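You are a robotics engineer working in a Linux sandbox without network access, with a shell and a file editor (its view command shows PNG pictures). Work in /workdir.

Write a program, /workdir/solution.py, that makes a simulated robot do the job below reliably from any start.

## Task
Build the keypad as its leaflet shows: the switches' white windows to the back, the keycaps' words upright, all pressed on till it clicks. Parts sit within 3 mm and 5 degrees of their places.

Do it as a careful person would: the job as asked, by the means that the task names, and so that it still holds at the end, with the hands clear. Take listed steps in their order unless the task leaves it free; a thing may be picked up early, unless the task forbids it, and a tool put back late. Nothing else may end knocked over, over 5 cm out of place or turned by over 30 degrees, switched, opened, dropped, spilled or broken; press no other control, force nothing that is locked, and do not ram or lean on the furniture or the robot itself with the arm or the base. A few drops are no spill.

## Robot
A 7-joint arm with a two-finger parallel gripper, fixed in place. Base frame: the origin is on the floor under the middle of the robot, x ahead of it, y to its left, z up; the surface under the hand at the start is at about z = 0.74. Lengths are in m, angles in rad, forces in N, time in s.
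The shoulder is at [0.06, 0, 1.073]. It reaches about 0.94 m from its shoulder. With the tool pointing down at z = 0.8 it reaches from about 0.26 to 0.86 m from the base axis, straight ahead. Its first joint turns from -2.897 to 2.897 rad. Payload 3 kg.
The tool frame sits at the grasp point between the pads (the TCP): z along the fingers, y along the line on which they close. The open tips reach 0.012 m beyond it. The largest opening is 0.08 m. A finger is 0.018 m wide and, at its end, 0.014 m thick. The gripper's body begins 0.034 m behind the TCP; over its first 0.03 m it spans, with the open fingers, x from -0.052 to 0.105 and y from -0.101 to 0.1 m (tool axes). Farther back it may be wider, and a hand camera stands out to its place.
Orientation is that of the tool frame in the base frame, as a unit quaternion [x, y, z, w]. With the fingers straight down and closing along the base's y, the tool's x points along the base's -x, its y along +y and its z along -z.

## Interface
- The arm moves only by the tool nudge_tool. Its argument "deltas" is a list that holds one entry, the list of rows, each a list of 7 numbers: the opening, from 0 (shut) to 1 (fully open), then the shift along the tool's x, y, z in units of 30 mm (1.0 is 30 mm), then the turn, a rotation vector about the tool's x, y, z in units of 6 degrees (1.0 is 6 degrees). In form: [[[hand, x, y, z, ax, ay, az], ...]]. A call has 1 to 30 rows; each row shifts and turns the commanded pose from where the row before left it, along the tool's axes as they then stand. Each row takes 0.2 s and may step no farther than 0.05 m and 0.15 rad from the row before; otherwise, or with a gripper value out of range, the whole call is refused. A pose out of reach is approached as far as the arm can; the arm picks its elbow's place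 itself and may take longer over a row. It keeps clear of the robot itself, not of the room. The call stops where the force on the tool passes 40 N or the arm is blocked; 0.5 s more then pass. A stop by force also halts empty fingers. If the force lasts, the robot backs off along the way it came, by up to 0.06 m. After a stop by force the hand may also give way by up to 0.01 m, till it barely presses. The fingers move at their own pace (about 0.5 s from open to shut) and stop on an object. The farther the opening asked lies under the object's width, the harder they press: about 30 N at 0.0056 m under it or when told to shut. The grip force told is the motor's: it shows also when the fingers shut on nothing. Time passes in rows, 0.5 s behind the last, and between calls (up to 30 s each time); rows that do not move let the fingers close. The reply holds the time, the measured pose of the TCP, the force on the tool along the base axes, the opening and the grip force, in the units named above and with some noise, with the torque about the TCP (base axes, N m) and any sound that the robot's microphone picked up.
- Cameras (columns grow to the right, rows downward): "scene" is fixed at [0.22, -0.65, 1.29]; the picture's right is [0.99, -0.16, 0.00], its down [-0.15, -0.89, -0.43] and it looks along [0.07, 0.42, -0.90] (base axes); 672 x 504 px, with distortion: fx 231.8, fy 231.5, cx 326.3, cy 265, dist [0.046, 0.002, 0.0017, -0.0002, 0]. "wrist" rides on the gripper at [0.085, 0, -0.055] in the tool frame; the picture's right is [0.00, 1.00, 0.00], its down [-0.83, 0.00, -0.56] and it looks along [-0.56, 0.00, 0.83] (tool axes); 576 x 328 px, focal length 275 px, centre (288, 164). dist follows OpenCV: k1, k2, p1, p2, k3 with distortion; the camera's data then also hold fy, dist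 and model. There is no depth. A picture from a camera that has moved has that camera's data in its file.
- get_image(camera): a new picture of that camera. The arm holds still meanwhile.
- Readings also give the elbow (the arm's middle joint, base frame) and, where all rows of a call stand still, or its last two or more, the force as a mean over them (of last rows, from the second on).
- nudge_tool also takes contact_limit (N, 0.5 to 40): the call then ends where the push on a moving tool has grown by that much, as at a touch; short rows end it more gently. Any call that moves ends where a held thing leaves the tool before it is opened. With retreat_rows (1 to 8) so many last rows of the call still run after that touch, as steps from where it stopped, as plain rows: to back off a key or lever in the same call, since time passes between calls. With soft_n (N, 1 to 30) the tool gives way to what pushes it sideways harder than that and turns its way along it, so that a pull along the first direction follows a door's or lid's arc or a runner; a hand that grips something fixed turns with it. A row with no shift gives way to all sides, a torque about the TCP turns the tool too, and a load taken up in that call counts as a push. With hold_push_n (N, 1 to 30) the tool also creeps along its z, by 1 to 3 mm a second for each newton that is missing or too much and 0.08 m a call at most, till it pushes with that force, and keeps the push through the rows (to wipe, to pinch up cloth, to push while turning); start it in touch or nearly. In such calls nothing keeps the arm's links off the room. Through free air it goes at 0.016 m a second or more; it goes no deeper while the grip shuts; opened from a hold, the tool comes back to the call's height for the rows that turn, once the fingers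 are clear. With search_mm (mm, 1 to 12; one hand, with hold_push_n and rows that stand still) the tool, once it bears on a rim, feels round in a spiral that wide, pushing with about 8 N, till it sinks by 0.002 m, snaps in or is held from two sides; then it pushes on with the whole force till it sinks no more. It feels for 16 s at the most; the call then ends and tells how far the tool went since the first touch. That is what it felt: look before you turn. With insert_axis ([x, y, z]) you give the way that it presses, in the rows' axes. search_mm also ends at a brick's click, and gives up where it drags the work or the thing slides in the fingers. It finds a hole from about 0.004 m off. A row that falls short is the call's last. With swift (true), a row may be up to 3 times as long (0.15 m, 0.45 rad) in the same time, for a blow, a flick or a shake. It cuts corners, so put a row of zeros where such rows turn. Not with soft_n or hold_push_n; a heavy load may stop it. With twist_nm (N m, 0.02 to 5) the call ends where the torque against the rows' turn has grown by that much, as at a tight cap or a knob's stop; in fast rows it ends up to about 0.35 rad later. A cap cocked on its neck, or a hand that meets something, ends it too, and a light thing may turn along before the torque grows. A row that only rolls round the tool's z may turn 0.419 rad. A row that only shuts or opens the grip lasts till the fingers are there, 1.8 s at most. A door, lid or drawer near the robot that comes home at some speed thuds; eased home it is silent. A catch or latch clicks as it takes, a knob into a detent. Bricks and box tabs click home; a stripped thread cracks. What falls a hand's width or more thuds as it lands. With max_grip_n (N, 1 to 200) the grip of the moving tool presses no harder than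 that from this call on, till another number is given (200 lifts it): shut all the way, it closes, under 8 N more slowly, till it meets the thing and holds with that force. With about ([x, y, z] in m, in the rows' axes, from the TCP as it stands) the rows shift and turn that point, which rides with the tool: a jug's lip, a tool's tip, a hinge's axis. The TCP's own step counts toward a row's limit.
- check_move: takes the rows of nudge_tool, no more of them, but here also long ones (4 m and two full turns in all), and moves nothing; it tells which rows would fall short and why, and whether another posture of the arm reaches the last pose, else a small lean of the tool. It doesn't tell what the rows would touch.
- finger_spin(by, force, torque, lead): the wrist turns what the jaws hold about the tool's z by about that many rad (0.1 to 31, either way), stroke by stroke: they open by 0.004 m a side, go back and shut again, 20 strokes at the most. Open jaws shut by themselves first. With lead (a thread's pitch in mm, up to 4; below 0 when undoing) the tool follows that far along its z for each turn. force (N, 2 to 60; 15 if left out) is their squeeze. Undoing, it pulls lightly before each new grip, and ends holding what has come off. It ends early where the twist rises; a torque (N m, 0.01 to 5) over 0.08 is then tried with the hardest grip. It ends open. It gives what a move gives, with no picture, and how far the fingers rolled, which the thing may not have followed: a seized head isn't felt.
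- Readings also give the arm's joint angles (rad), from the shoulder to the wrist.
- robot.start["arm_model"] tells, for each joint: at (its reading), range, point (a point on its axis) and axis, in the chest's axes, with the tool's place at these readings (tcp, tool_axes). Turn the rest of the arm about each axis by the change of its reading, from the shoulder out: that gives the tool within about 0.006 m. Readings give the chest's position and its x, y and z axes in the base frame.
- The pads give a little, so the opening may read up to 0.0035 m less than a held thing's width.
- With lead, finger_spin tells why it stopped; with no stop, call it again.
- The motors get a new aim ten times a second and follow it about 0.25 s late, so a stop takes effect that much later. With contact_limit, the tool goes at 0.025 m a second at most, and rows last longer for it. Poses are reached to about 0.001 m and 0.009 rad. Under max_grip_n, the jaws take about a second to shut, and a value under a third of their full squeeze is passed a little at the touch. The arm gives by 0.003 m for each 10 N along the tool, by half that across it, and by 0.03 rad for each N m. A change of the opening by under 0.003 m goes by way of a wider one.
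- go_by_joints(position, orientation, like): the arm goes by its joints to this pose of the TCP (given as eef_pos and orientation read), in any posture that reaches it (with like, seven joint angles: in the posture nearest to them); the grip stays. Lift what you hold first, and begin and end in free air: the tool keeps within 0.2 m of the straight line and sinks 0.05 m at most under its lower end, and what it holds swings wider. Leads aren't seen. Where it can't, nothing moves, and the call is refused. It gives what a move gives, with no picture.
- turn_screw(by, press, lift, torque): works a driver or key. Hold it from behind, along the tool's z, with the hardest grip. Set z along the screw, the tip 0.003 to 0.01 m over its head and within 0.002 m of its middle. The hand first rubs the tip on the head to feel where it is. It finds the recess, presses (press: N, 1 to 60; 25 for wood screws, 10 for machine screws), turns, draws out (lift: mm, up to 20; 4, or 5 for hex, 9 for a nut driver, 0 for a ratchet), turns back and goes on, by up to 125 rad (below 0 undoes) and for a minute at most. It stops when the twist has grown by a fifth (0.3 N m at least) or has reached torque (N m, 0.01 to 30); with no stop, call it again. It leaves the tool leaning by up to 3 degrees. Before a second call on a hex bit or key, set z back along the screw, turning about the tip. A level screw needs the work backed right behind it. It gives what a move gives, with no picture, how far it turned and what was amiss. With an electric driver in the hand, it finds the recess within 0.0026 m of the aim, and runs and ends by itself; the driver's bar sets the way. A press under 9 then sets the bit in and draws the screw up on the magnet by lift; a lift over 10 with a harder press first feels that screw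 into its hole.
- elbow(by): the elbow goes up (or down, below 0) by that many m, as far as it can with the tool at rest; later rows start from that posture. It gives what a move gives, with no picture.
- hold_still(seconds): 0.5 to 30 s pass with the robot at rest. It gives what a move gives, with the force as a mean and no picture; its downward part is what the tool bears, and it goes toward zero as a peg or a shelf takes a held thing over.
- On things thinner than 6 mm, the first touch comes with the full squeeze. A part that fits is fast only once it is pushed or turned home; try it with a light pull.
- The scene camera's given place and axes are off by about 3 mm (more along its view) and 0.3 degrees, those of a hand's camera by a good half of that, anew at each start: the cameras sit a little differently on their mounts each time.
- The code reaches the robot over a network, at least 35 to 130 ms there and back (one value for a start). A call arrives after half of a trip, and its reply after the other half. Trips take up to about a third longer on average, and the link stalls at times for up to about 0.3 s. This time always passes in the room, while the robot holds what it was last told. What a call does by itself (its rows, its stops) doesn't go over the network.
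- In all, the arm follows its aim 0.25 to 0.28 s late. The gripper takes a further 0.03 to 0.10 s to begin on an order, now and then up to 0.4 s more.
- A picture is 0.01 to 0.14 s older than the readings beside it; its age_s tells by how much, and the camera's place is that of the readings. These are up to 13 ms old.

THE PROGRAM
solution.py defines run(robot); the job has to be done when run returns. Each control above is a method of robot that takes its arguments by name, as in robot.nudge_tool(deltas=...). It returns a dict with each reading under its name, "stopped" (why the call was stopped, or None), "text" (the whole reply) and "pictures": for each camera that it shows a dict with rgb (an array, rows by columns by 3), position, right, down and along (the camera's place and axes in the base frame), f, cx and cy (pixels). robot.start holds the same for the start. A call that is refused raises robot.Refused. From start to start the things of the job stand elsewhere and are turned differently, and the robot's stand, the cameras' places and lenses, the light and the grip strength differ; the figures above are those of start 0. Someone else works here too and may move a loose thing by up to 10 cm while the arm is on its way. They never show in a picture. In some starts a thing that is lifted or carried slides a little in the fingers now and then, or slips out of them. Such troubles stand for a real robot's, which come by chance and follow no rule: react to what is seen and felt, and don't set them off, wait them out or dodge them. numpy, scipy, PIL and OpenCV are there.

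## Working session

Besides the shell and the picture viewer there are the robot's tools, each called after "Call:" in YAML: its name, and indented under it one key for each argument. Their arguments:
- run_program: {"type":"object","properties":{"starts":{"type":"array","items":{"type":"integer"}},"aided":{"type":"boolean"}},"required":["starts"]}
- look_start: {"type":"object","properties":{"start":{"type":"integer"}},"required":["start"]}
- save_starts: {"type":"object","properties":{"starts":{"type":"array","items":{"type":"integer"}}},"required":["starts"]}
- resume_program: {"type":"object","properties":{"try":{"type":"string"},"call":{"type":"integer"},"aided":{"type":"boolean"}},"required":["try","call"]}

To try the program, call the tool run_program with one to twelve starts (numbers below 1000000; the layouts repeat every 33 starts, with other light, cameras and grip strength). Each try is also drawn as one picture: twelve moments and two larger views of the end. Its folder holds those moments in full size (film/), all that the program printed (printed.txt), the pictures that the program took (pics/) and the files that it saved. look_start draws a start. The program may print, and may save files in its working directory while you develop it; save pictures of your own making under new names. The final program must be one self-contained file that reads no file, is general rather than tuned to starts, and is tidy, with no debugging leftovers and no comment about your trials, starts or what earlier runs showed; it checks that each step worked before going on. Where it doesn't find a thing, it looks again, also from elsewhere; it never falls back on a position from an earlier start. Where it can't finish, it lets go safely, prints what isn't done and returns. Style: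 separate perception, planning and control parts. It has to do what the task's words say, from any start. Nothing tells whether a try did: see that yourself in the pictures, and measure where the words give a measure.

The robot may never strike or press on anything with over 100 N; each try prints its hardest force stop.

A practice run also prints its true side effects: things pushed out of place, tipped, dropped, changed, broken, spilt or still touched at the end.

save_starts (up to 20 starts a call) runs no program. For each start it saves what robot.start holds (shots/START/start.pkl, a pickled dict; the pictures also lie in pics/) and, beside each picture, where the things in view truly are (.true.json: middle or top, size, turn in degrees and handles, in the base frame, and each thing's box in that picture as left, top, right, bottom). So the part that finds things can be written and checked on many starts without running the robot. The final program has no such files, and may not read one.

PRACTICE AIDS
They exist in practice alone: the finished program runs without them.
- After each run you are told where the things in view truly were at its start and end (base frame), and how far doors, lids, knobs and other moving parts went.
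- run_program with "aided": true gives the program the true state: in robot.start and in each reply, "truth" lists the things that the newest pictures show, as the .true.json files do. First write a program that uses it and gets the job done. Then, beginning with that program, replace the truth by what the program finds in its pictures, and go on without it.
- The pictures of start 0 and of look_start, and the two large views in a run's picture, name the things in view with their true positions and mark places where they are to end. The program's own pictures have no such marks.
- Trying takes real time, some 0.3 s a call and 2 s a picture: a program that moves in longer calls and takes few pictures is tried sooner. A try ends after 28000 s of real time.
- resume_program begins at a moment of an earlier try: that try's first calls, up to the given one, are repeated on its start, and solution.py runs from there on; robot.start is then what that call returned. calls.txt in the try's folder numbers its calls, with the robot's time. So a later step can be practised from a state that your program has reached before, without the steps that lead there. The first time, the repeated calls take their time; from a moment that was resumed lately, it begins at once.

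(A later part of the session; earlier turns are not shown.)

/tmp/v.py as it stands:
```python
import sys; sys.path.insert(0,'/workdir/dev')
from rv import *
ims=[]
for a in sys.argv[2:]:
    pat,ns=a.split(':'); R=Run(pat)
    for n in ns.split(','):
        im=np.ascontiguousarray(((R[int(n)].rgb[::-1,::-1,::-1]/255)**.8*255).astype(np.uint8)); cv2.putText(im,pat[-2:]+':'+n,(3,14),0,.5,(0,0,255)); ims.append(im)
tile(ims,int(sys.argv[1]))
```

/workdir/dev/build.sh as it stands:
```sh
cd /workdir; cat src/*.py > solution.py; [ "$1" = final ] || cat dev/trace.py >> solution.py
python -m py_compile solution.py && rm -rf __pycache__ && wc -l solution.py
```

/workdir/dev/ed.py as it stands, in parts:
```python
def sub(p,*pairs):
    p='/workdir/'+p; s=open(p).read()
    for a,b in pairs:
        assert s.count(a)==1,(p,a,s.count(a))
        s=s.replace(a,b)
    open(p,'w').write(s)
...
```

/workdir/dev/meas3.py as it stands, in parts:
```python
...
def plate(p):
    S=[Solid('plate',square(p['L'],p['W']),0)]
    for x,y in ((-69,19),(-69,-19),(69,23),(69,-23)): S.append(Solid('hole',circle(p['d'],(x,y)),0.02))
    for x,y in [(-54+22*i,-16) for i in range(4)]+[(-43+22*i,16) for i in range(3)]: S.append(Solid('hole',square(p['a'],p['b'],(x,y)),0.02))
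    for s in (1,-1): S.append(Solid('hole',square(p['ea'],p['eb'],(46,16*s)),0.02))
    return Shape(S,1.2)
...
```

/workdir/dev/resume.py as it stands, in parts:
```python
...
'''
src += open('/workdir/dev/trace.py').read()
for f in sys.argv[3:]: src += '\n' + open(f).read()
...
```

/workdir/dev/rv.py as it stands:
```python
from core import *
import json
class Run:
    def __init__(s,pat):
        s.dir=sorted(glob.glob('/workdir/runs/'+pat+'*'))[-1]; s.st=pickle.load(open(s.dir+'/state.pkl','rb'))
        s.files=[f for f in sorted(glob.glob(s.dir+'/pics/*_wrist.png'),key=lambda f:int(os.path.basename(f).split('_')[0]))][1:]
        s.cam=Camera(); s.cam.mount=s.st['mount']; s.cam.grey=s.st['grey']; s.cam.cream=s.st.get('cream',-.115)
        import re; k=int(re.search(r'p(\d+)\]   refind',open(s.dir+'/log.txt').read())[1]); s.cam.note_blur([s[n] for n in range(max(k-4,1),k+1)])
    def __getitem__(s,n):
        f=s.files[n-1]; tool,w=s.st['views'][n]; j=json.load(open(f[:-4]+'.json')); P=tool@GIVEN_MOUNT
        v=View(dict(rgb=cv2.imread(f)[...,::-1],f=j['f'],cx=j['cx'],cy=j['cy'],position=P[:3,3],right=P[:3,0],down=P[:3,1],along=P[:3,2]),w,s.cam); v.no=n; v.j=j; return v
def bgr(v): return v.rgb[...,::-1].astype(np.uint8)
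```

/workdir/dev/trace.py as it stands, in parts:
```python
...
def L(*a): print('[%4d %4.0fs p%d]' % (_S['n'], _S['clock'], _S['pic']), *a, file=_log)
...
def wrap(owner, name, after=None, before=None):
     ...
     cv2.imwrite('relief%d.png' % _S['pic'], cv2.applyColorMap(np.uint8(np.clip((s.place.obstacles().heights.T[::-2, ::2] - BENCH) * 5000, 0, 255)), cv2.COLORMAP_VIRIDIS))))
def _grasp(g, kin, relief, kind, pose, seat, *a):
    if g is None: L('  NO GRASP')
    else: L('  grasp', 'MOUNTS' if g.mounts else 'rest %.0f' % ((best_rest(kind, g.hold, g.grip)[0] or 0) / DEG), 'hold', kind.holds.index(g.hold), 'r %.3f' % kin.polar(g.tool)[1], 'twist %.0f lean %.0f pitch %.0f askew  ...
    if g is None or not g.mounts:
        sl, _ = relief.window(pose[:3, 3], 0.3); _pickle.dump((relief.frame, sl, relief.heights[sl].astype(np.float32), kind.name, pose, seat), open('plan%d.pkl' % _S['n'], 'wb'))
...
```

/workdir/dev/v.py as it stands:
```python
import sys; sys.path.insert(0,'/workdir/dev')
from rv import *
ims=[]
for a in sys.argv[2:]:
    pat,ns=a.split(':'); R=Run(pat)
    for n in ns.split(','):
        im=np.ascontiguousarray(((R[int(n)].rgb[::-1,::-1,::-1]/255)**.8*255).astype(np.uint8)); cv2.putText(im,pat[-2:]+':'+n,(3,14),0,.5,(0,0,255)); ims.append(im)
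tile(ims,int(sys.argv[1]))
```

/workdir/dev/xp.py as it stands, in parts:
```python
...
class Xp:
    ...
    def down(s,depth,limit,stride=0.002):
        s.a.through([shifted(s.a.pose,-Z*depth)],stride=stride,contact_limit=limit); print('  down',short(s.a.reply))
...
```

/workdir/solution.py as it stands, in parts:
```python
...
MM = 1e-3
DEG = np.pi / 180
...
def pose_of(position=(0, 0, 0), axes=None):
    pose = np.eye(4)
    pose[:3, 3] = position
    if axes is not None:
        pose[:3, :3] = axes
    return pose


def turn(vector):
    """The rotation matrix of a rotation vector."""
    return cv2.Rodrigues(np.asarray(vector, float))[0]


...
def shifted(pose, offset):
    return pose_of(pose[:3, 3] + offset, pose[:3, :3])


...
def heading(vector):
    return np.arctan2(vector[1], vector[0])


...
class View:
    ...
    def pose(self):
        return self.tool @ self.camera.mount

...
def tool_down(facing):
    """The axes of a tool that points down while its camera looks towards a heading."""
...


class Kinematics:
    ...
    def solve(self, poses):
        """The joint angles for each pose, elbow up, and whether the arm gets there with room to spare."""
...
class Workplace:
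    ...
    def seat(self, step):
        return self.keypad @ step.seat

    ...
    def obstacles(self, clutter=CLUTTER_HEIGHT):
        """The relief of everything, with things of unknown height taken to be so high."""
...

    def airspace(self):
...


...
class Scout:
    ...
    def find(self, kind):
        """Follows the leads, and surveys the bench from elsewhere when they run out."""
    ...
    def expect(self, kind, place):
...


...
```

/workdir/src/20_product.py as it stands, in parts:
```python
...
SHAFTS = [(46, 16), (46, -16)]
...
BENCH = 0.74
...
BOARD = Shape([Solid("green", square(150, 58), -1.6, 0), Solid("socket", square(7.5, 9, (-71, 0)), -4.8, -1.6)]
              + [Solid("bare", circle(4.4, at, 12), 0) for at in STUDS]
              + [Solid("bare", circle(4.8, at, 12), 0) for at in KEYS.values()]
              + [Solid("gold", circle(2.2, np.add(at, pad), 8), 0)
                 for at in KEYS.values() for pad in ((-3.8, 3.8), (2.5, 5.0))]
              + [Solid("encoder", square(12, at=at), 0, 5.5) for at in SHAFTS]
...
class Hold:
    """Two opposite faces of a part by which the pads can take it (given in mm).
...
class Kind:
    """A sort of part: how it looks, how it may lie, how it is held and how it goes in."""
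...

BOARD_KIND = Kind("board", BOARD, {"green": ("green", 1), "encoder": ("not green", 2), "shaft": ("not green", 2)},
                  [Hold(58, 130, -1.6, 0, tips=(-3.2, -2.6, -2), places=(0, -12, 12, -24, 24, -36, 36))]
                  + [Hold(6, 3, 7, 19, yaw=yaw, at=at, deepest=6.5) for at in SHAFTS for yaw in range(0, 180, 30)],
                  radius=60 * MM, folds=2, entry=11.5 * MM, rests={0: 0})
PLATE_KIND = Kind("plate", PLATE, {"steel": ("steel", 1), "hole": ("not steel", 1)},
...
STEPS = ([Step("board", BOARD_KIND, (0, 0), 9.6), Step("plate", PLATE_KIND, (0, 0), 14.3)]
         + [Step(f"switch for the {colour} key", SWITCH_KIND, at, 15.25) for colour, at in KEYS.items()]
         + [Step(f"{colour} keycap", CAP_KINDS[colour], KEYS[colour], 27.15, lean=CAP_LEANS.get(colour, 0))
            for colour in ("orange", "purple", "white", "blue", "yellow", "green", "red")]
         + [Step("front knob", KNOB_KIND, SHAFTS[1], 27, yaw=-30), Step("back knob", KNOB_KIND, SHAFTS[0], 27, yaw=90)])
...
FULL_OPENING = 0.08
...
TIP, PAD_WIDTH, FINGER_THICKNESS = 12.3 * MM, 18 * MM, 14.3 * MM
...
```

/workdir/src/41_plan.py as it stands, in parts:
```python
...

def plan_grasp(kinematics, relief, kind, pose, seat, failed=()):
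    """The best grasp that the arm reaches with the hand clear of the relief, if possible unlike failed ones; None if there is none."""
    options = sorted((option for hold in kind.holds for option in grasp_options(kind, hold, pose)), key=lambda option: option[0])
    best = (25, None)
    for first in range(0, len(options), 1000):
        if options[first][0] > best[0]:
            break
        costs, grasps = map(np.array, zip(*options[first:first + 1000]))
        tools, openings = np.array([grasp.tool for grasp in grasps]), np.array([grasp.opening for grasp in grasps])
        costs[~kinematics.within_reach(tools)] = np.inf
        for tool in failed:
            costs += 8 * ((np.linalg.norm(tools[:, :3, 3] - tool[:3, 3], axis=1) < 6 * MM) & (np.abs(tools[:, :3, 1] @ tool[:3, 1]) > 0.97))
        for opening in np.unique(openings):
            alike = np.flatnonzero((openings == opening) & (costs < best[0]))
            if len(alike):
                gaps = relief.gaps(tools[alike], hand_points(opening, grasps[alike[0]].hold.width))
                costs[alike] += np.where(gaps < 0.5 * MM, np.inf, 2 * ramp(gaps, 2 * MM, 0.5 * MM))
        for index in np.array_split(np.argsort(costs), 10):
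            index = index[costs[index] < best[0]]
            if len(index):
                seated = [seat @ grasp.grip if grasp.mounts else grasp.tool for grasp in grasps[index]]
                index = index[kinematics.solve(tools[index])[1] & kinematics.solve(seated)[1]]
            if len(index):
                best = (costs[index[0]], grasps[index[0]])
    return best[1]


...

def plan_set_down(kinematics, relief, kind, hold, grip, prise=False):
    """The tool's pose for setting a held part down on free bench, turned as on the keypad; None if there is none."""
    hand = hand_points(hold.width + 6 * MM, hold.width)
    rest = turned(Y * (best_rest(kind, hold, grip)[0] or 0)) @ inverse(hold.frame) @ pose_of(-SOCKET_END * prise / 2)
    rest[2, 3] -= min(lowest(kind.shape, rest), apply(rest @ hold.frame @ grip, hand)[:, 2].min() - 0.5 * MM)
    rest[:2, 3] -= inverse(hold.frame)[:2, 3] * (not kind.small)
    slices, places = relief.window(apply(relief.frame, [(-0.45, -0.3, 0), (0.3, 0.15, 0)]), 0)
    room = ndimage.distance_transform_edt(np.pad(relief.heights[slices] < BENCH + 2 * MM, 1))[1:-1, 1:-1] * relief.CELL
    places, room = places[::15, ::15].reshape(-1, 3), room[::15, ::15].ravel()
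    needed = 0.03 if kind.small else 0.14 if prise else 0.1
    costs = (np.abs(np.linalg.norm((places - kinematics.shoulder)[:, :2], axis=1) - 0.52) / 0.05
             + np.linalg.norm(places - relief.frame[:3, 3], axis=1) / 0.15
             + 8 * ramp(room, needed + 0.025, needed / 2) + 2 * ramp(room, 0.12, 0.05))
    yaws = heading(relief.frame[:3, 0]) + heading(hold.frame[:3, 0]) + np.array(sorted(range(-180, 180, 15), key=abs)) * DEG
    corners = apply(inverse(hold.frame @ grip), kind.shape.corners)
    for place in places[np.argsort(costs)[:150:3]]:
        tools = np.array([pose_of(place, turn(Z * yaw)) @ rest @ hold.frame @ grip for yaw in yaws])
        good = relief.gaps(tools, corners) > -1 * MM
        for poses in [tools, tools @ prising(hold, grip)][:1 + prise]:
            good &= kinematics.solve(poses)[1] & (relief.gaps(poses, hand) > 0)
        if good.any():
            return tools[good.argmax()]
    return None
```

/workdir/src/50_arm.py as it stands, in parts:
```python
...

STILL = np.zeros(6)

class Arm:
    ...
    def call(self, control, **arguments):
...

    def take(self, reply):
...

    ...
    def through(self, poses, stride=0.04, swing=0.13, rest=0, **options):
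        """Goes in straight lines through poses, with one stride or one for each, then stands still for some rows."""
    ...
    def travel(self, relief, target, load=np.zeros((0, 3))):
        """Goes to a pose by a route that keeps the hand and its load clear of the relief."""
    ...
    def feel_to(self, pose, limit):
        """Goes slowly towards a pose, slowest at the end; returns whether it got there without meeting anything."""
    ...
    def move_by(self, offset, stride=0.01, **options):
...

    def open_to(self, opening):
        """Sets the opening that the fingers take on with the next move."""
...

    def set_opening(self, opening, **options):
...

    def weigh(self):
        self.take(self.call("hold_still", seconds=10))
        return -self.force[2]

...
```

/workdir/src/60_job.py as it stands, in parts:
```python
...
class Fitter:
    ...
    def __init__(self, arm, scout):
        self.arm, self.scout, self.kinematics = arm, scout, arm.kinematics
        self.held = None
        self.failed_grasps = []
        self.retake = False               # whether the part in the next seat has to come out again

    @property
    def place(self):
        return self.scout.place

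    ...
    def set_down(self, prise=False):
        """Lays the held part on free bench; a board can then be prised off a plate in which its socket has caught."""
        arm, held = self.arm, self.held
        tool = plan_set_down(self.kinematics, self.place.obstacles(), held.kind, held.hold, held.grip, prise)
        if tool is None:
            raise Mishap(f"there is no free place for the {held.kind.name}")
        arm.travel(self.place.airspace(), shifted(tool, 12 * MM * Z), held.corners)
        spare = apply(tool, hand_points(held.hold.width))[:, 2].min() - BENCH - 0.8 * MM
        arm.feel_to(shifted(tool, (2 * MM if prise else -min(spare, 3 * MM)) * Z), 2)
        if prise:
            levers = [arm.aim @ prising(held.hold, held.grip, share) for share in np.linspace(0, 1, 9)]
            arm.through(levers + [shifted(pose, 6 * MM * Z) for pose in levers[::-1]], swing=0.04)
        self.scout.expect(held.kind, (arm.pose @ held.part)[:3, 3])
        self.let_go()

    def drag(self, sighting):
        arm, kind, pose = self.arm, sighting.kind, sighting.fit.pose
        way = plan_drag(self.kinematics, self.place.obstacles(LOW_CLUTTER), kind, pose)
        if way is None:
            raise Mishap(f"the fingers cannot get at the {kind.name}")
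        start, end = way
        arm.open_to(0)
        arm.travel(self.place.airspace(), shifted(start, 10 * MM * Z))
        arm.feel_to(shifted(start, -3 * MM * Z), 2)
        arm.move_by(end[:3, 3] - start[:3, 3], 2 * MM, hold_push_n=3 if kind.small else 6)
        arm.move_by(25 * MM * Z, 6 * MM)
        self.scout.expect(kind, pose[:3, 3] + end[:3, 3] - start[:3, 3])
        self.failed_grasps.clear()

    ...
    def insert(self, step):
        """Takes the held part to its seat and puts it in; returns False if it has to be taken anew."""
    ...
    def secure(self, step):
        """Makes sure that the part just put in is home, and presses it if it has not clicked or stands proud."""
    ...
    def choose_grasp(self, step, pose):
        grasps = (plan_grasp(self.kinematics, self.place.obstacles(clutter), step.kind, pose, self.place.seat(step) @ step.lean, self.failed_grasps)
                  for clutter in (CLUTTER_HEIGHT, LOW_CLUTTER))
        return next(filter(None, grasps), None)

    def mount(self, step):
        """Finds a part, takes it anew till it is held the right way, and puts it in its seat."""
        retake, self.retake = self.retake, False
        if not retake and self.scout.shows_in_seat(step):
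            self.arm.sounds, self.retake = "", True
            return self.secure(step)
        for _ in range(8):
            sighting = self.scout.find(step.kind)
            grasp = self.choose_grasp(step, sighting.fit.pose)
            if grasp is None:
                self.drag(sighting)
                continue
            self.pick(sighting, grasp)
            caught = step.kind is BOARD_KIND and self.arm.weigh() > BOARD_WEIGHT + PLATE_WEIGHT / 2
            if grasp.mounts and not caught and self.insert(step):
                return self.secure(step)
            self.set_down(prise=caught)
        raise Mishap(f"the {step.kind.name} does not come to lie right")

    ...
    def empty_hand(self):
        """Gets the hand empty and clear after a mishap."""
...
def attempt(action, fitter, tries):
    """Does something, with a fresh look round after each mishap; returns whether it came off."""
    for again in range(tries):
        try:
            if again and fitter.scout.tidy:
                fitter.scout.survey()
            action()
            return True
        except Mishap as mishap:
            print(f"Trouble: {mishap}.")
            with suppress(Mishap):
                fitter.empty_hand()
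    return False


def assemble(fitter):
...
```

```bash
cd /workdir && cat > /tmp/p.py <<'EOF'
import sys; sys.path.insert(0,'/workdir/dev')
from ed import *
sub('src/20_product.py',
('''BOARD_KIND = Kind("board", BOARD, {"green": ("green", 1), "encoder": ("not green", 2), "shaft": ("not green", 2)},
                  [Hold(58, 130, -1.6, 0, tips=(-3.2, -2.6, -2), places=(0, -12, 12, -24, 24, -36, 36))]
                  + [Hold(6, 3, 7, 19, yaw=yaw, at=at, deepest=6.5) for at in SHAFTS for yaw in range(0, 180, 30)],
''','''SHAFT_HOLDS = [Hold(6, 3, 7, 19, yaw=yaw, at=at, deepest=6.5) for at in SHAFTS for yaw in range(0, 180, 30)]
BOARD_KIND = Kind("board", BOARD, {"green": ("green", 1), "encoder": ("not green", 2), "shaft": ("not green", 2)},
                  [Hold(58, 130, -1.6, 0, tips=(-3.2, -2.6, -2), places=(0, -12, 12, -24, 24, -36, 36)), *SHAFT_HOLDS],
'''))
sub('src/41_plan.py',
('def plan_grasp(kinematics, relief, kind, pose, seat, failed=()):','def plan_grasp(kinematics, relief, kind, holds, pose, seat, failed=()):'),
('for hold in kind.holds for option','for hold in holds for option'),
('''def plan_set_down(''','''def plan_straddle(kinematics, pose):
    """The tool's pose astride the middle of a board that lies on the bench, with the fingertips all but down."""
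    tools = np.array([pose_of((*pose[:2, 3], BENCH + TIP + 1.2 * MM), tool_down(heading(pose[:3, 0]) + flip)) for flip in (0, np.pi)])
    return tools[kinematics.solve(tools)[1].argmax()]


def plan_set_down('''))
sub('src/50_arm.py',
('''STILL = np.zeros(6)''','''class Impasse(Mishap):
    """Trying again would not help."""


STILL = np.zeros(6)'''),
('''    def weigh(self):
        self.take(self.call("hold_still", seconds=10))
        return''','''    def wait(self, seconds):
        self.take(self.call("hold_still", seconds=seconds))

    def weigh(self):
        self.wait(10)
        return'''))
sub('src/60_job.py',
('''        self.retake = False               # whether the part in the next seat has to come out again
''','''        self.retake = False               # whether the part in the next seat has to come out again
        self.jams = 0                     # how often in a row the plate has come up with the board
        self.clearing = None              # the obstacles before that pair was laid among them
        self.bites = itertools.cycle(itertools.product(np.array([10, -30, 50, -10, 30, -50]) * MM, (9 * MM, -9 * MM)))
'''),
('''        """Lays the held part on free bench; a board can then be prised off a plate in which its socket has caught."""
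        arm, held = self.arm, self.held
        tool = plan_set_down(self.kinematics, self.place.obstacles(), held.kind, held.hold, held.grip, prise)
''','''        """Lays the held part on free bench; a board can then be rocked on a plate in which its socket has caught."""
        arm, held = self.arm, self.held
        tool = plan_set_down(self.kinematics, self.clearing if prise else self.place.obstacles(), held.kind, held.hold, held.grip, prise)
'''),
('''            arm.through(levers + [shifted(pose, 6 * MM * Z) for pose in levers[::-1]], swing=0.04)
''','''            arm.through(3 * (levers + levers[::-1]) + levers + [shifted(pose, 6 * MM * Z) for pose in levers[::-1]], swing=0.04)
'''),
('''    def drag(self, sighting):''','''    def squeeze(self, pose):
        """Feels along a board for a place where the jaws span both it and an edge of the plate under it, and shuts them there."""
        arm, middle = self.arm, plan_straddle(self.kinematics, pose)
        for along, aside in itertools.islice(self.bites, 12):
            tool = middle @ pose_of((along, aside, 0))
            arm.open_to(FULL_OPENING)
            arm.travel(self.place.airspace(), shifted(tool, 20 * MM * Z))
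            if arm.feel_to(tool, 2):
                arm.set_opening(0, max_grip_n=2 * self.GRIP)
                middle, bitten = middle @ pose_of(aside * Y), arm.width > BOARD_KIND.holds[0].width + 1.5 * MM
                arm.wait(15 if bitten else 1)
                arm.set_opening(FULL_OPENING)
                if bitten:
                    break
        arm.move_by(25 * MM * Z, 6 * MM)
        self.scout.expect(BOARD_KIND, np.r_[middle[:2, 3], pose[2, 3]])

    def work_loose(self):
        """Rocks and then squeezes the held board, to get its socket out of the plate."""
        if self.jams > 8:
            raise Impasse("the board is stuck fast to the plate")
        self.clearing = self.clearing or self.place.obstacles()
        self.set_down(prise=True)
        self.squeeze(self.scout.find(BOARD_KIND).fit.pose)

    def drag(self, sighting):'''),
('''        grasps = (plan_grasp(self.kinematics, self.place.obstacles(clutter), step.kind, pose, self.place.seat(step) @ step.lean, self.failed_grasps)
''','''        holds, seat = SHAFT_HOLDS if self.jams else step.kind.holds, self.place.seat(step) @ step.lean
        grasps = (plan_grasp(self.kinematics, self.place.obstacles(clutter), step.kind, holds, pose, seat, self.failed_grasps)
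'''),
('''            if grasp.mounts and not caught and self.insert(step):
                return self.secure(step)
            self.set_down(prise=caught)
''','''            self.jams = self.jams + 1 if caught else 0
            if caught:
                self.work_loose()
            elif grasp.mounts and self.insert(step):
                return self.secure(step)
            else:
                self.set_down()
'''),
('''                fitter.empty_hand()
''','''                fitter.empty_hand()
            if isinstance(mishap, Impasse):
                break
'''))
sub('dev/trace.py', ('def _grasp(g, kin, relief, kind, pose, seat, *a):','def _grasp(g, kin, relief, kind, holds, pose, seat, *a):'))
EOF
python /tmp/p.py; cat > dev/x_stuck.py <<'EOF'
STEPS_ALL = STEPS
def assemble(fitter):
    if not attempt(fitter.scout.get_bearings, fitter, 4): return ['all']
    for step in STEPS[:2]:
        if not attempt(partial(fitter.mount, step), fitter, 10): return [step.name]
    return []
def _rel(tag, arm):
    r = arm.robot.r.get_image(camera='scene'); _S['n'] += 1
    t = {x['name']: x for x in (r['truth']['things'] if isinstance(r['truth'], dict) else r['truth'])}
    if 'keypad board' in t and 'switch plate' in t:
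        b, p = t['keypad board'], t['switch plate']
        s = (np.array(b['centre']) + turn(Z * b['yaw'] * DEG) @ (-0.071, 0, 0) - p['centre']) @ turn(Z * p['yaw'] * DEG)
        L('  REL', tag, s[:2] * 1e3, 'yaw', (p['yaw'] - b['yaw']) % 360, 'tilts', b['tilt'], p['tilt'], b['centre'])
wrap(Fitter, 'squeeze', lambda r, s, p: _rel('squeezed', s.arm), lambda s, p: _rel('rocked', s.arm))
wrap(Arm, 'wait', lambda r, s, sec: sec == 15 and L('  BITE to %.1f' % (s.width * 1e3)), lambda s, sec: sec == 15 and L('  BITE from %.1f' % (s.width * 1e3)))
EOF
cat dev/lg.sh; sh dev/build.sh; cat dev/x_stuck.py >> solution.py
```

```text
#!/bin/bash
# summary of logs
for d in "$@"; do echo "== $d"; grep -E "MISHAP|WEIGHT|INSEAT True|STRAY|FORCE|passed its|left the|TEXT|PRESS|DRAG|NO GRASP|pop|thud|nothing at|Error|END|seated.*( inf | -?[2-9]\.[0-9] ov| 1\.[6-9] ov)" /workdir/runs/$d/log.txt | grep -v "fit rise" | cut -c1-${W:-150} | sed 's/ q \[.*//' ; echo "search $(grep -c SEARCH /workdir/runs/$d/log.txt) picks $(grep -c picked /workdir/runs/$d/log.txt) surveys $(grep -c '] survey' /workdir/runs/$d/log.txt) joints $(grep -c go_by /workdir/runs/$d/joints.txt)"; done
2115 solution.py
```

Call:
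run_program:
  starts: [79,96,97,81]
  aided: true

```text
start 79: the program ran to its end; ended at 624 s after 280 calls; force stops 0; side effects: none; picture: runs/093_start79/film.png
truly, at the start (base frame, m): keypad board middle [0.753, -0.159, 0.768], turned 116.0 degrees; switch plate middle [0.759, -0.204, 0.754], turned -90.0 degrees; key switch middle [0.681, -0.359, 0.755], turned 96.0 degrees; red keycap middle [0.747, -0.391, 0.745], turned 117.0 degrees; key switch middle [0.502, -0.096, 0.749], turned 105.0 degrees; green keycap middle [0.618, -0.399, 0.751], turned -33.0 degrees; key switch middle [0.442, -0.113, 0.749], turned 160.0 degrees; yellow keycap middle [0.45, -0.26, 0.745], turned -162.0 degrees; key switch middle [0.671, -0.083, 0.748], turned 33.0 degrees; blue keycap middle [0.528, -0.444, 0.75], turned -154.0 degrees; key switch middle [0.715, -0.031, 0.755], turned -93.0 degrees; white keycap middle [0.478, -0.159, 0.745], turned 89.0 degrees; key switch middle [0.647, 0.101, 0.749], turned 57.0 degrees; purple keycap middle [0.352, -0.367, 0.745], turned -172.0 degrees; key switch middle [0.6, 0.152, 0.749], turned 14.0 degrees; orange keycap middle [0.401, -0.227, 0.745], turned 110.0 degrees
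truly, at the end (base frame, m): keypad board middle [0.56, -0.205, 0.769], turned -90.0 degrees; switch plate middle [0.559, -0.205, 0.764], turned -90.0 degrees; key switch middle [0.681, -0.359, 0.755], turned 96.0 degrees; red keycap middle [0.747, -0.391, 0.745], turned 117.0 degrees; key switch middle [0.502, -0.096, 0.749], turned 105.0 degrees; green keycap middle [0.618, -0.399, 0.751], turned -33.0 degrees; key switch middle [0.442, -0.113, 0.749], turned 160.0 degrees; yellow keycap middle [0.45, -0.26, 0.745], turned -162.0 degrees; key switch middle [0.671, -0.083, 0.748], turned 33.0 degrees; blue keycap middle [0.528, -0.444, 0.75], turned -154.0 degrees; white keycap middle [0.478, -0.159, 0.745], turned 89.0 degrees; purple keycap middle [0.352, -0.367, 0.745], turned -172.0 degrees; orange keycap middle [0.401, -0.227, 0.745], turned 110.0 degrees; knurled knob middle [0.482, -0.362, 0.748], turned -89.0 degrees; knurled knob middle [0.573, -0.392, 0.754], turned 136.0 degrees; keypad base middle [0.559, -0.205, 0.756], turned -90.0 degrees
The keypad is built.

start 96: the program ran to its end; ended at 1013 s after 427 calls; force stops 0; side effects: none; picture: runs/093_start96/film.png
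truly, at the start (base frame, m): keypad board middle [0.596, 0.541, 0.767], turned 139.0 degrees; switch plate middle [0.587, 0.534, 0.754], turned -39.0 degrees; key switch middle [0.318, 0.393, 0.749], turned -111.0 degrees; red keycap middle [0.454, 0.263, 0.745], turned 83.0 degrees; key switch middle [0.45, 0.646, 0.755], turned -76.0 degrees; green keycap middle [0.526, 0.176, 0.751], turned -9.0 degrees; key switch middle [0.411, 0.693, 0.755], turned -36.0 degrees; yellow keycap middle [0.382, 0.369, 0.745], turned 86.0 degrees; key switch middle [0.33, 0.721, 0.749], turned -69.0 degrees; blue keycap middle [0.431, 0.338, 0.745], turned 61.0 degrees; key switch middle [0.752, 0.326, 0.749], turned 84.0 degrees; white keycap middle [0.601, 0.137, 0.751], turned 130.0 degrees; key switch middle [0.358, 0.449, 0.749], turned 119.0 degrees; purple keycap middle [0.638, 0.367, 0.745], turned -160.0 degrees; key switch middle [0.61, 0.342, 0.749], turned 60.0 degrees; orange keycap middle [0.569, 0.228, 0.751], turned -4.0 degrees
truly, at the end (base frame, m): keypad board middle [0.47, 0.393, 0.769], turned -45.0 degrees; switch plate middle [0.47, 0.392, 0.764], turned -45.0 degrees; key switch middle [0.318, 0.393, 0.749], turned -111.0 degrees; red keycap middle [0.454, 0.263, 0.745], turned 83.0 degrees; key switch middle [0.45, 0.646, 0.755], turned -76.0 degrees; green keycap middle [0.526, 0.176, 0.751], turned -9.0 degrees; key switch middle [0.411, 0.693, 0.755], turned -36.0 degrees; yellow keycap middle [0.382, 0.369, 0.745], turned 86.0 degrees; key switch middle [0.33, 0.721, 0.749], turned -69.0 degrees; blue keycap middle [0.431, 0.338, 0.745], turned 61.0 degrees; key switch middle [0.752, 0.326, 0.749], turned 84.0 degrees; white keycap middle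 [0.601, 0.137, 0.751], turned 130.0 degrees; key switch middle [0.358, 0.449, 0.749], turned 119.0 degrees; purple keycap middle [0.638, 0.367, 0.745], turned -160.0 degrees; key switch middle [0.61, 0.342, 0.749], turned 60.0 degrees; orange keycap middle [0.569, 0.228, 0.751], turned -4.0 degrees
The keypad is built.

start 97: the program ran to its end; ended at 422 s after 202 calls; force stops 0; side effects: none; picture: runs/093_start97/film.png
truly, at the start (base frame, m): keypad board middle [0.615, 0.519, 0.768], turned 116.0 degrees; switch plate middle [0.645, 0.498, 0.754], turned -44.0 degrees; key switch middle [0.269, 0.478, 0.749], turned -96.0 degrees; red keycap middle [0.822, 0.356, 0.745], turned -32.0 degrees; key switch middle [0.459, 0.319, 0.749], turned 50.0 degrees; green keycap middle [0.655, 0.224, 0.751], turned 86.0 degrees; key switch middle [0.367, 0.275, 0.749], turned 169.0 degrees; yellow keycap middle [0.532, 0.146, 0.745], turned -67.0 degrees; key switch middle [0.407, 0.33, 0.749], turned -131.0 degrees; blue keycap middle [0.651, 0.346, 0.751], turned 46.0 degrees; key switch middle [0.359, 0.547, 0.755], turned 61.0 degrees; white keycap middle [0.772, 0.294, 0.751], turned 157.0 degrees; key switch middle [0.398, 0.419, 0.749], turned 45.0 degrees; purple keycap middle [0.463, 0.21, 0.745], turned -24.0 degrees; key switch middle [0.539, 0.621, 0.749], turned -13.0 degrees; orange keycap middle [0.789, 0.396, 0.745], turned 108.0 degrees
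truly, at the end (base frame, m): keypad board middle [0.505, 0.357, 0.769], turned -45.0 degrees; switch plate middle [0.505, 0.357, 0.764], turned -45.0 degrees; key switch middle [0.269, 0.478, 0.749], turned -96.0 degrees; red keycap middle [0.822, 0.356, 0.745], turned -32.0 degrees; key switch middle [0.459, 0.319, 0.749], turned 50.0 degrees; green keycap middle [0.655, 0.224, 0.751], turned 86.0 degrees; key switch middle [0.367, 0.275, 0.749], turned 169.0 degrees; yellow keycap middle [0.532, 0.146, 0.745], turned -67.0 degrees; key switch middle [0.407, 0.33, 0.749], turned -131.0 degrees; blue keycap middle [0.651, 0.346, 0.751], turned 46.0 degrees; white keycap middle [0.772, 0.294, 0.751], turned 157.0 degrees; key switch middle [0.398, 0.419, 0.749], turned 45.0 degrees; purple keycap middle [0.463, 0.21, 0.745], turned -24.0 degrees; orange keycap middle [0.789, 0.396, 0.745], turned 108.0 degrees; knurled knob middle [0.738, 0.411, 0.748], turned -38.0 degrees; knurled knob middle [0.688, 0.38, 0.754], turned 78.0 degrees
The keypad is built.

start 81: the program ran to its end; ended at 919 s after 447 calls; force stops 0; side effects: none; picture: runs/093_start81/film.png
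truly, at the start (base frame, m): keypad board middle [0.722, -0.185, 0.767], turned 179.0 degrees; switch plate middle [0.766, -0.22, 0.756], turned -83.0 degrees; key switch middle [0.441, -0.094, 0.749], turned 31.0 degrees; red keycap middle [0.723, -0.38, 0.745], turned 145.0 degrees; key switch middle [0.763, 0.009, 0.755], turned 100.0 degrees; green keycap middle [0.801, -0.458, 0.745], turned 61.0 degrees; key switch middle [0.791, -0.098, 0.749], turned 42.0 degrees; yellow keycap middle [0.481, -0.37, 0.745], turned -28.0 degrees; key switch middle [0.495, -0.058, 0.749], turned -78.0 degrees; blue keycap middle [0.775, -0.411, 0.745], turned -119.0 degrees; key switch middle [0.379, -0.066, 0.749], turned -148.0 degrees; white keycap middle [0.601, -0.312, 0.745], turned 3.0 degrees; key switch middle [0.577, 0.041, 0.755], turned -58.0 degrees; purple keycap middle [0.64, -0.461, 0.751], turned -63.0 degrees; key switch middle [0.78, -0.364, 0.749], turned -123.0 degrees; orange keycap middle [0.446, -0.252, 0.745], turned 107.0 degrees
truly, at the end (base frame, m): keypad board middle [0.558, -0.206, 0.769], turned -91.0 degrees; switch plate middle [0.558, -0.206, 0.764], turned -92.0 degrees; key switch middle [0.441, -0.094, 0.749], turned 31.0 degrees; red keycap middle [0.723, -0.38, 0.745], turned 145.0 degrees; green keycap middle [0.801, -0.458, 0.745], turned 61.0 degrees; yellow keycap middle [0.481, -0.37, 0.745], turned -28.0 degrees; key switch middle [0.495, -0.058, 0.749], turned -78.0 degrees; blue keycap middle [0.775, -0.411, 0.745], turned -119.0 degrees; key switch middle [0.36, -0.011, 0.748], turned 64.0 degrees; white keycap middle [0.601, -0.312, 0.745], turned 3.0 degrees; key switch middle [0.577, 0.041, 0.755], turned -58.0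 degrees; purple keycap middle [0.64, -0.461, 0.751], turned -63.0 degrees; key switch middle [0.78, -0.364, 0.749], turned -123.0 degrees; orange keycap middle [0.446, -0.252, 0.745], turned 107.0 degrees; knurled knob middle [0.43, -0.335, 0.748], turned -21.0 degrees; knurled knob middle [0.429, -0.435, 0.748], turned 34.0 degrees
Trouble: the arm fell short.
Trouble: the arm was stopped on its way.
Trouble: the plate does not show in its seat.
Trouble: the plate does not show in its seat.
The keypad is built.
```

```bash
cd /workdir; for s in 79 96 97 81; do echo == $s; grep -E "REL|BITE|WEIGHT|MISHAP|STEP|thud|left the|END|FORCE" runs/093_start$s/log.txt | cut -c1-150 | sed 's/ q \[.*//' | head -40; done
```

```text
== 79
[  31   57s p14] STEP board real 31
[  43   93s p17]   WEIGHT 0.71
[  61  150s p19]   REL rocked [18.35 29.14] yaw 150.0 tilts 5 0 [0.402, 0.048, 0.757]
[  64  162s p19]   BITE from 68.6
[  65  178s p19]   BITE to 64.0
[  68  180s p19]   REL squeezed [18.55 30.04] yaw 157.0 tilts 5 0 [0.397, 0.055, 0.756]
[  83  219s p22]   WEIGHT 0.76
[  85  224s p22]    FORCE [0.4275, -0.0039, 0.7714] [-2.0, -7.5, 17.8]
[  98  265s p24]   REL rocked [24.31 32.23] yaw 159.0 tilts 2 0 [0.414, 0.047, 0.755]
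[ 140  353s p24]   BITE from 63.1
[ 141  368s p24]   BITE to 63.1
[ 144  371s p24]   REL squeezed [31.55 33.99] yaw 153.0 tilts 0 0 [0.416, 0.061, 0.754]
[ 159  413s p27]   WEIGHT 0.43
[ 177  458s p30]   WEIGHT 0.42
[ 225  525s p41] STEP plate real 290
[ 280  624s p55] END real 339
== 96
[  29   55s p14] STEP board real 30
[  41   92s p17]   WEIGHT 0.71
[  57  145s p19]   REL rocked [73.92  9.69] yaw 181.0 tilts 1 0 [0.164, 0.481, 0.755]
[  60  159s p19]   BITE from 65.6
[  61  175s p19]   BITE to 60.5
[  64  178s p19]   REL squeezed [76.62 10.14] yaw 173.0 tilts 3 0 [0.166, 0.491, 0.757]
[  75  212s p22]   WEIGHT 0.70
[  94  274s p24]   REL rocked [76.47  9.04] yaw 174.0 tilts 3 0 [0.131, 0.463, 0.757]
[ 146  382s p24]   REL squeezed [78.27 10.72] yaw 172.0 tilts 4 0 [0.131, 0.469, 0.758]
[ 159  426s p27]   WEIGHT 0.68
[ 177  479s p29]   REL rocked [77.24 10.86] yaw 172.0 tilts 3 0 [0.131, 0.463, 0.757]
[ 192  523s p29]   BITE from 65.1
[ 193  538s p29]   BITE to 65.2
[ 196  541s p29]   REL squeezed [77.27 10.61] yaw 172.0 tilts 4 0 [0.13, 0.463, 0.758]
[ 212  588s p32]   WEIGHT 0.73
[ 229  640s p34]   REL rocked [84.53  8.88] yaw 174.0 tilts 0 0 [0.132, 0.464, 0.754]
[ 290  759s p34]   REL squeezed [83.    0.21] yaw 180.0 tilts 0 0 [0.141, 0.461, 0.754]
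[ 305  800s p37]   WEIGHT 0.41
[ 326  849s p40]   WEIGHT 0.44
[ 374  918s p51] STEP plate real 518
[ 427 1013s p65] END real 563
== 97
[  29   54s p14] STEP board real 30
[  43   88s p17]   WEIGHT 0.79
[  61  142s p19]   REL rocked [ 32.68 -36.03] yaw 201.0 tilts 0 0 [0.171, 0.438, 0.754]
[  64  156s p19]   BITE from 62.2
[  65  172s p19]   BITE to 62.1
[  68  174s p19]   REL squeezed [ 35.39 -34.9 ] yaw 204.0 tilts 0 0 [0.163, 0.435, 0.754]
[  81  212s p22]   WEIGHT 0.30
[  98  259s p25]   WEIGHT 0.38
[ 147  328s p36] STEP plate real 184
[ 202  422s p50] END real 232
== 81
[  30   66s p14] STEP board real 32
[  44  108s p17]   WEIGHT 0.74
[  60  162s p19]   REL rocked [-29.79  36.12] yaw 104.0 tilts 3 0 [0.392, 0.061, 0.754]
[ 100  250s p19] MISHAP the arm fell short [0.3482, 0.0355, 0.8076] w 0.08
[ 121  289s p27] STEP board real 143
[ 135  327s p30]   WEIGHT 0.44
[ 136  331s p30]    stopped stopped in row 16: the held thing left the tool; the commanded pose is now the measured one [0.435, -0.1537, 0.8388] [0.1,
[ 136  331s p30] MISHAP the arm was stopped on its way [0.435, -0.1537, 0.8388] w 0.0
[ 157  364s p38] STEP board real 178
[ 169  404s p41]   WEIGHT 0.43
[ 214  472s p52] STEP plate real 235
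[ 252  548s p58]    FORCE [0.5601, -0.2342, 0.7858] [-3.3, 2.0, 9.3]
[ 259  558s p61] MISHAP the plate does not show in its seat [0.5906, -0.2053, 0.8317] w 0.0797
[ 279  591s p69] STEP plate real 302
[ 311  657s p73]    FORCE [0.5611, -0.2051, 0.7806] [-0.4, 5.3, 8.1]
[ 312  659s p73]    FORCE [0.5612, -0.2051, 0.7805] [-1.0, 2.7, 10.7]
[ 321  672s p76] MISHAP the plate does not show in its seat [0.5905, -0.2058, 0.8318] w 0.0799
[ 339  701s p84] STEP plate real 368
[ 386  805s p98]    FORCE [0.5601, -0.2059, 0.7881] [0.0, 0.2, 9.5]
[ 447  919s p112] END real 482
```

```bash
cd /workdir && awk '/STEP plate/{p=1} p' runs/093_start81/log.txt | grep -vE "find_base|refind|stopped" | cut -c1-260 | sed 's/ q \[.*//' | head -70
```

```text
[ 214  472s p52] STEP plate real 235
[ 218  483s p54]   seen plate [53, 54] [444.4  54.3 745.1] yaw -47.9 tilt 0.1 edge 0.59 ov 0.34  belief 1.48
[ 218  483s p54]   grasp MOUNTS hold 0 r 0.388 twist -56 lean 0 pitch 0 askew 0 open 7.0 tip [ 0.  -3.2]
[ 220  490s p55]   fit pick [55] score 0.56 moved [-0.47 -0.01 -0.18 -0.18 -0.01  0.01]
[ 220  490s p55]   share 0.58
[ 220  490s p55]   fit pick [53, 54, 55] score 0.57 moved [-0.1  -0.01 -0.13 -0.07 -0.02  0.  ]
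[ 226  499s p55]   picked w 57.2 off [-0.43  0.    0.32]
[ 228  503s p56]   fit follow_keypad [56] score 0.68 moved [ 0.6  -0.06 -0.   -0.    0.    0.08]
[ 228  503s p56]   fit regard_held [56] score 0.51 moved [ 1.83  0.2   0.13 -0.1  -0.12  0.01]
[ 235  514s p56]   creep 0.3,-0.3,10.8(-0,-1,2.3) 0.3,-0.3,10.8(0,0,2.7) 0.3,-0.3,10.8(-0,-1,5.0)
[ 241  528s p56]   creep 1.9,-3.4,5.9(-0,-0,2.4) 1.9,-3.4,5.9(-0,0,2.4) 1.9,-3.4,5.9(-0,-1,4.8) 1.9,-3.4,5.9(-1,-1,5.1) 1.9,-3.3,5.9(-1,-2,7.4)
[ 241  528s p56]   let go [ 556.4 -205.   781.5] yaw 89.2 tilt 179.2 F [-2.21  1.08  7.39]
[ 244  532s p56]   released -0.1,-0.2,-0.0(-0,-0,0.3)w60.8 0.0,-0.5,21.4(1,1,-0.8)w60.8 0.0,-0.5,21.4(0,0,0.1)w60.8
[ 248  538s p58]   fit follow_keypad [57, 58] score 0.31 moved [ 0.12  0.15  0.    0.    0.   -0.29]
[ 248  538s p58]   fit fit_at_seat [57, 58] score 0.30 moved [ 2.73 -1.2   0.94 -1.94  3.24  1.12]
[ 248  538s p58]   seated plate 0.9 ov 0.59 kp [ 560.1 -205.5  752. ] yaw -90.8 tilt 0.0
[ 252  548s p58]    FORCE [0.5601, -0.2342, 0.7858] [-3.3, 2.0, 9.3]
[ 253  550s p58]   PRESSED False
[ 257  556s p60]   fit follow_keypad [59, 60] score 0.33 moved [ 0.07  0.08 -0.    0.    0.    0.08]
[ 257  556s p60]   fit fit_at_seat [59, 60] score 0.33 moved [ 3.05 -1.51  2.01 -2.28  2.83  1.12]
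[ 257  556s p60]   seated plate 2.0 ov 0.64 kp [ 560.2 -205.5  752. ] yaw -90.7 tilt 0.0
[ 259  558s p61]   fit follow_keypad [59, 60, 61] score 0.31 moved [-0.07 -0.11 -0.    0.    0.    0.03]
[ 259  558s p61]   fit fit_at_seat [59, 60, 61] score 0.78 moved [ 4.09 -3.78  7.24  0.45  0.03 -0.08]
[ 259  558s p61]   seated plate 7.2 ov 0.62 kp [ 560.1 -205.5  752. ] yaw -90.6 tilt 0.0
[ 259  558s p61] MISHAP the plate does not show in its seat [0.5906, -0.2053, 0.8317] w 0.0797
[ 279  591s p69]   fit follow_keypad [68, 69] score 0.36 moved [ 0.05  0.18 -0.    0.   -0.    0.04]
[ 279  591s p69] survey [62, 63, 64, 65, 66, 67] keypad [ 560.2 -205.5  752. ] yaw -90.6 tilt 0.0 leaflet [  2. 272.   0.] yaw 0.0 tilt 0.0
[ 279  591s p69] STEP plate real 302
[ 281  598s p70]   seen plate [68, 69, 70] [ 565.2 -198.7  755.9] yaw 89.1 tilt 1.6 edge 0.77 ov 0.20  belief 0.99
[ 283  610s p71]   seen plate [68, 69, 70, 71] [ 556.9 -178.5  773.7] yaw 89.3 tilt 0.2 edge 0.56 ov 0.28  belief 1.26
[ 283  610s p71]   STRAY lead [-18.   8.   6.] found
[ 283  610s p71]   grasp MOUNTS hold 0 r 0.528 twist 109 lean 0 pitch 0 askew 0 open 7.0 tip [ 0.  -3.2]
[ 285  618s p72]   fit pick [72] score 0.58 moved [-0.52  0.06  0.1   0.02  0.04 -0.02]
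[ 285  618s p72]   share 0.44
[ 285  618s p72]   fit pick [68, 69, 70, 71, 72] score 0.54 moved [-0.1   0.02 -0.01 -0.    0.01 -0.01]
[ 292  629s p72]   picked w 56.8 off [ 0.39  0.   -0.46]
[ 294  636s p73]   fit follow_keypad [73] score 0.68 moved [ 0.56 -0.39 -0.   -0.    0.    0.23]
[ 294  636s p73]   fit regard_held [73] score 0.64 moved [-0.28  0.21  0.39 -0.17  0.16 -0.06]
[ 307  652s p73]   creep -1.1,1.0,11.7(-3,-0,2.4) -1.1,1.0,11.7(-4,-1,4.5) -1.2,1.0,11.6(-3,-0,4.4) -1.3,1.3,9.2(-2,0,2.0) -1.2,1.1,8.3(-2,1,2.6) -1.2,0.8,6.7(-2,1,2.3)
[ 311  657s p73]    FORCE [0.5611, -0.2051, 0.7806] [-0.4, 5.3, 8.1]
[ 312  659s p73]    FORCE [0.5612, -0.2051, 0.7805] [-1.0, 2.7, 10.7]
[ 312  659s p73]   creep -1.1,1.1,6.0(-3,0,3.6) -1.1,1.1,6.0(-3,0,5.9) -1.1,1.1,6.0(-3,-0,5.7) -1.1,1.1,6.0(-5,-0,8.2) -1.1,1.2,5.9(-4,-2,10.3)
[ 312  659s p73]   let go [ 561.2 -205.1  780.5] yaw 89.7 tilt 179.7 F [-1.87  3.84 10.32]
[ 315  663s p73]   released 0.1,0.6,0.2(-0,-0,0.2)w59.8 0.3,-0.5,21.6(0,-0,-0.3)w59.8 0.4,-0.4,21.5(0,0,-0.1)w59.8
[ 319  669s p75]   fit follow_keypad [74, 75] score 0.34 moved [-0.39  0.03 -0.    0.    0.    0.12]
[ 319  669s p75]   fit fit_at_seat [74, 75] score 0.26 moved [-0.83 -0.11 -0.44  6.27  0.54 -0.21]
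[ 319  669s p75]   seated plate inf ov 0.16 kp [ 560.3 -205.1  752. ] yaw -90.5 tilt 0.0
[ 321  672s p76]   fit follow_keypad [74, 75, 76] score 0.35 moved [-0.14 -0.01 -0.    0.    0.   -0.06]
[ 321  672s p76]   fit fit_at_seat [74, 75, 76] score 0.25 moved [-0.57 -0.07 -1.45  3.98  0.87 -0.21]
[ 321  672s p76]   seated plate inf ov 0.19 kp [ 560.3 -205.   752. ] yaw -90.5 tilt 0.0
[ 321  672s p76] MISHAP the plate does not show in its seat [0.5905, -0.2058, 0.8318] w 0.0799
[ 339  701s p84]   fit follow_keypad [83, 84] score 0.50 moved [ 0.44 -0.19 -0.    0.    0.    0.01]
[ 339  701s p84] survey [77, 78, 79, 80, 81, 82] keypad [ 560.1 -205.4  752. ] yaw -90.5 tilt 0.0 leaflet [  2. 272.   0.] yaw 0.0 tilt 0.0
[ 339  701s p84] STEP plate real 368
[ 339  701s p84]   fit fit_at_seat [83, 84] score 0.26 moved [-0.98 -0.15 -0.85  7.92  0.29 -0.16]
[ 339  701s p84]   INSEAT False
[ 341  709s p85]   seen plate [83, 84, 85] [ 566.3 -168.9  762.9] yaw 88.3 tilt 3.5 edge 0.23 ov 0.52  belief -0.09
[ 341  709s p85]   nothing at [ 562.46 -163.45  770.  ]
[ 341  709s p85]   STRAY lead [-42.   2.  18.] not found
[ 345  722s p87]   seen plate [86, 87] [ 585.3 -109.7  774.2] yaw -175.7 tilt 58.2 edge 0.10 ov -0.17  belief -0.77
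[ 345  722s p87]   nothing at [ 568.78 -101.24  751.  ]
[ 364  757s p95]   fit follow_keypad [94, 95] score 0.49 moved [ 0.06  0.06 -0.    0.    0.   -0.03]
[ 364  757s p95] survey [88, 89, 90, 91, 92, 93] keypad [ 560.1 -205.5  752. ] yaw -90.6 tilt 0.0 leaflet [  2. 272.   0.] yaw 0.0 tilt 0.0
[ 366  764s p96]   seen plate [94, 95, 96] [ 561.6 -151.6  773.7] yaw 89.3 tilt 1.6 edge 0.46 ov 0.35  belief 1.06
[ 366  764s p96]   STRAY lead [-30.  -4.  24.] found
[ 366  764s p96]   grasp MOUNTS hold 0 r 0.524 twist 106 lean 2 pitch 0 askew 0 open 7.0 tip [ 0.  -3.2]
[ 368  775s p97]   fit pick [97] score 0.55 moved [-0.44  0.15  0.06  1.31  0.55 -0.06]
[ 368  775s p97]   share 0.32
[ 368  775s p97]   fit pick [94, 95, 96, 97] score 0.50 moved [-0.13  0.04 -0.03  0.99  0.63 -0.07]
[ 372  783s p97]   picked w 56.7 off [0.25 0.   0.52]
```

```bash
cd /workdir/dev; python v.py 3 093_start81:53,55,56,57,58,61,68,69,73,74,75,76
```

```text
(no output)
```

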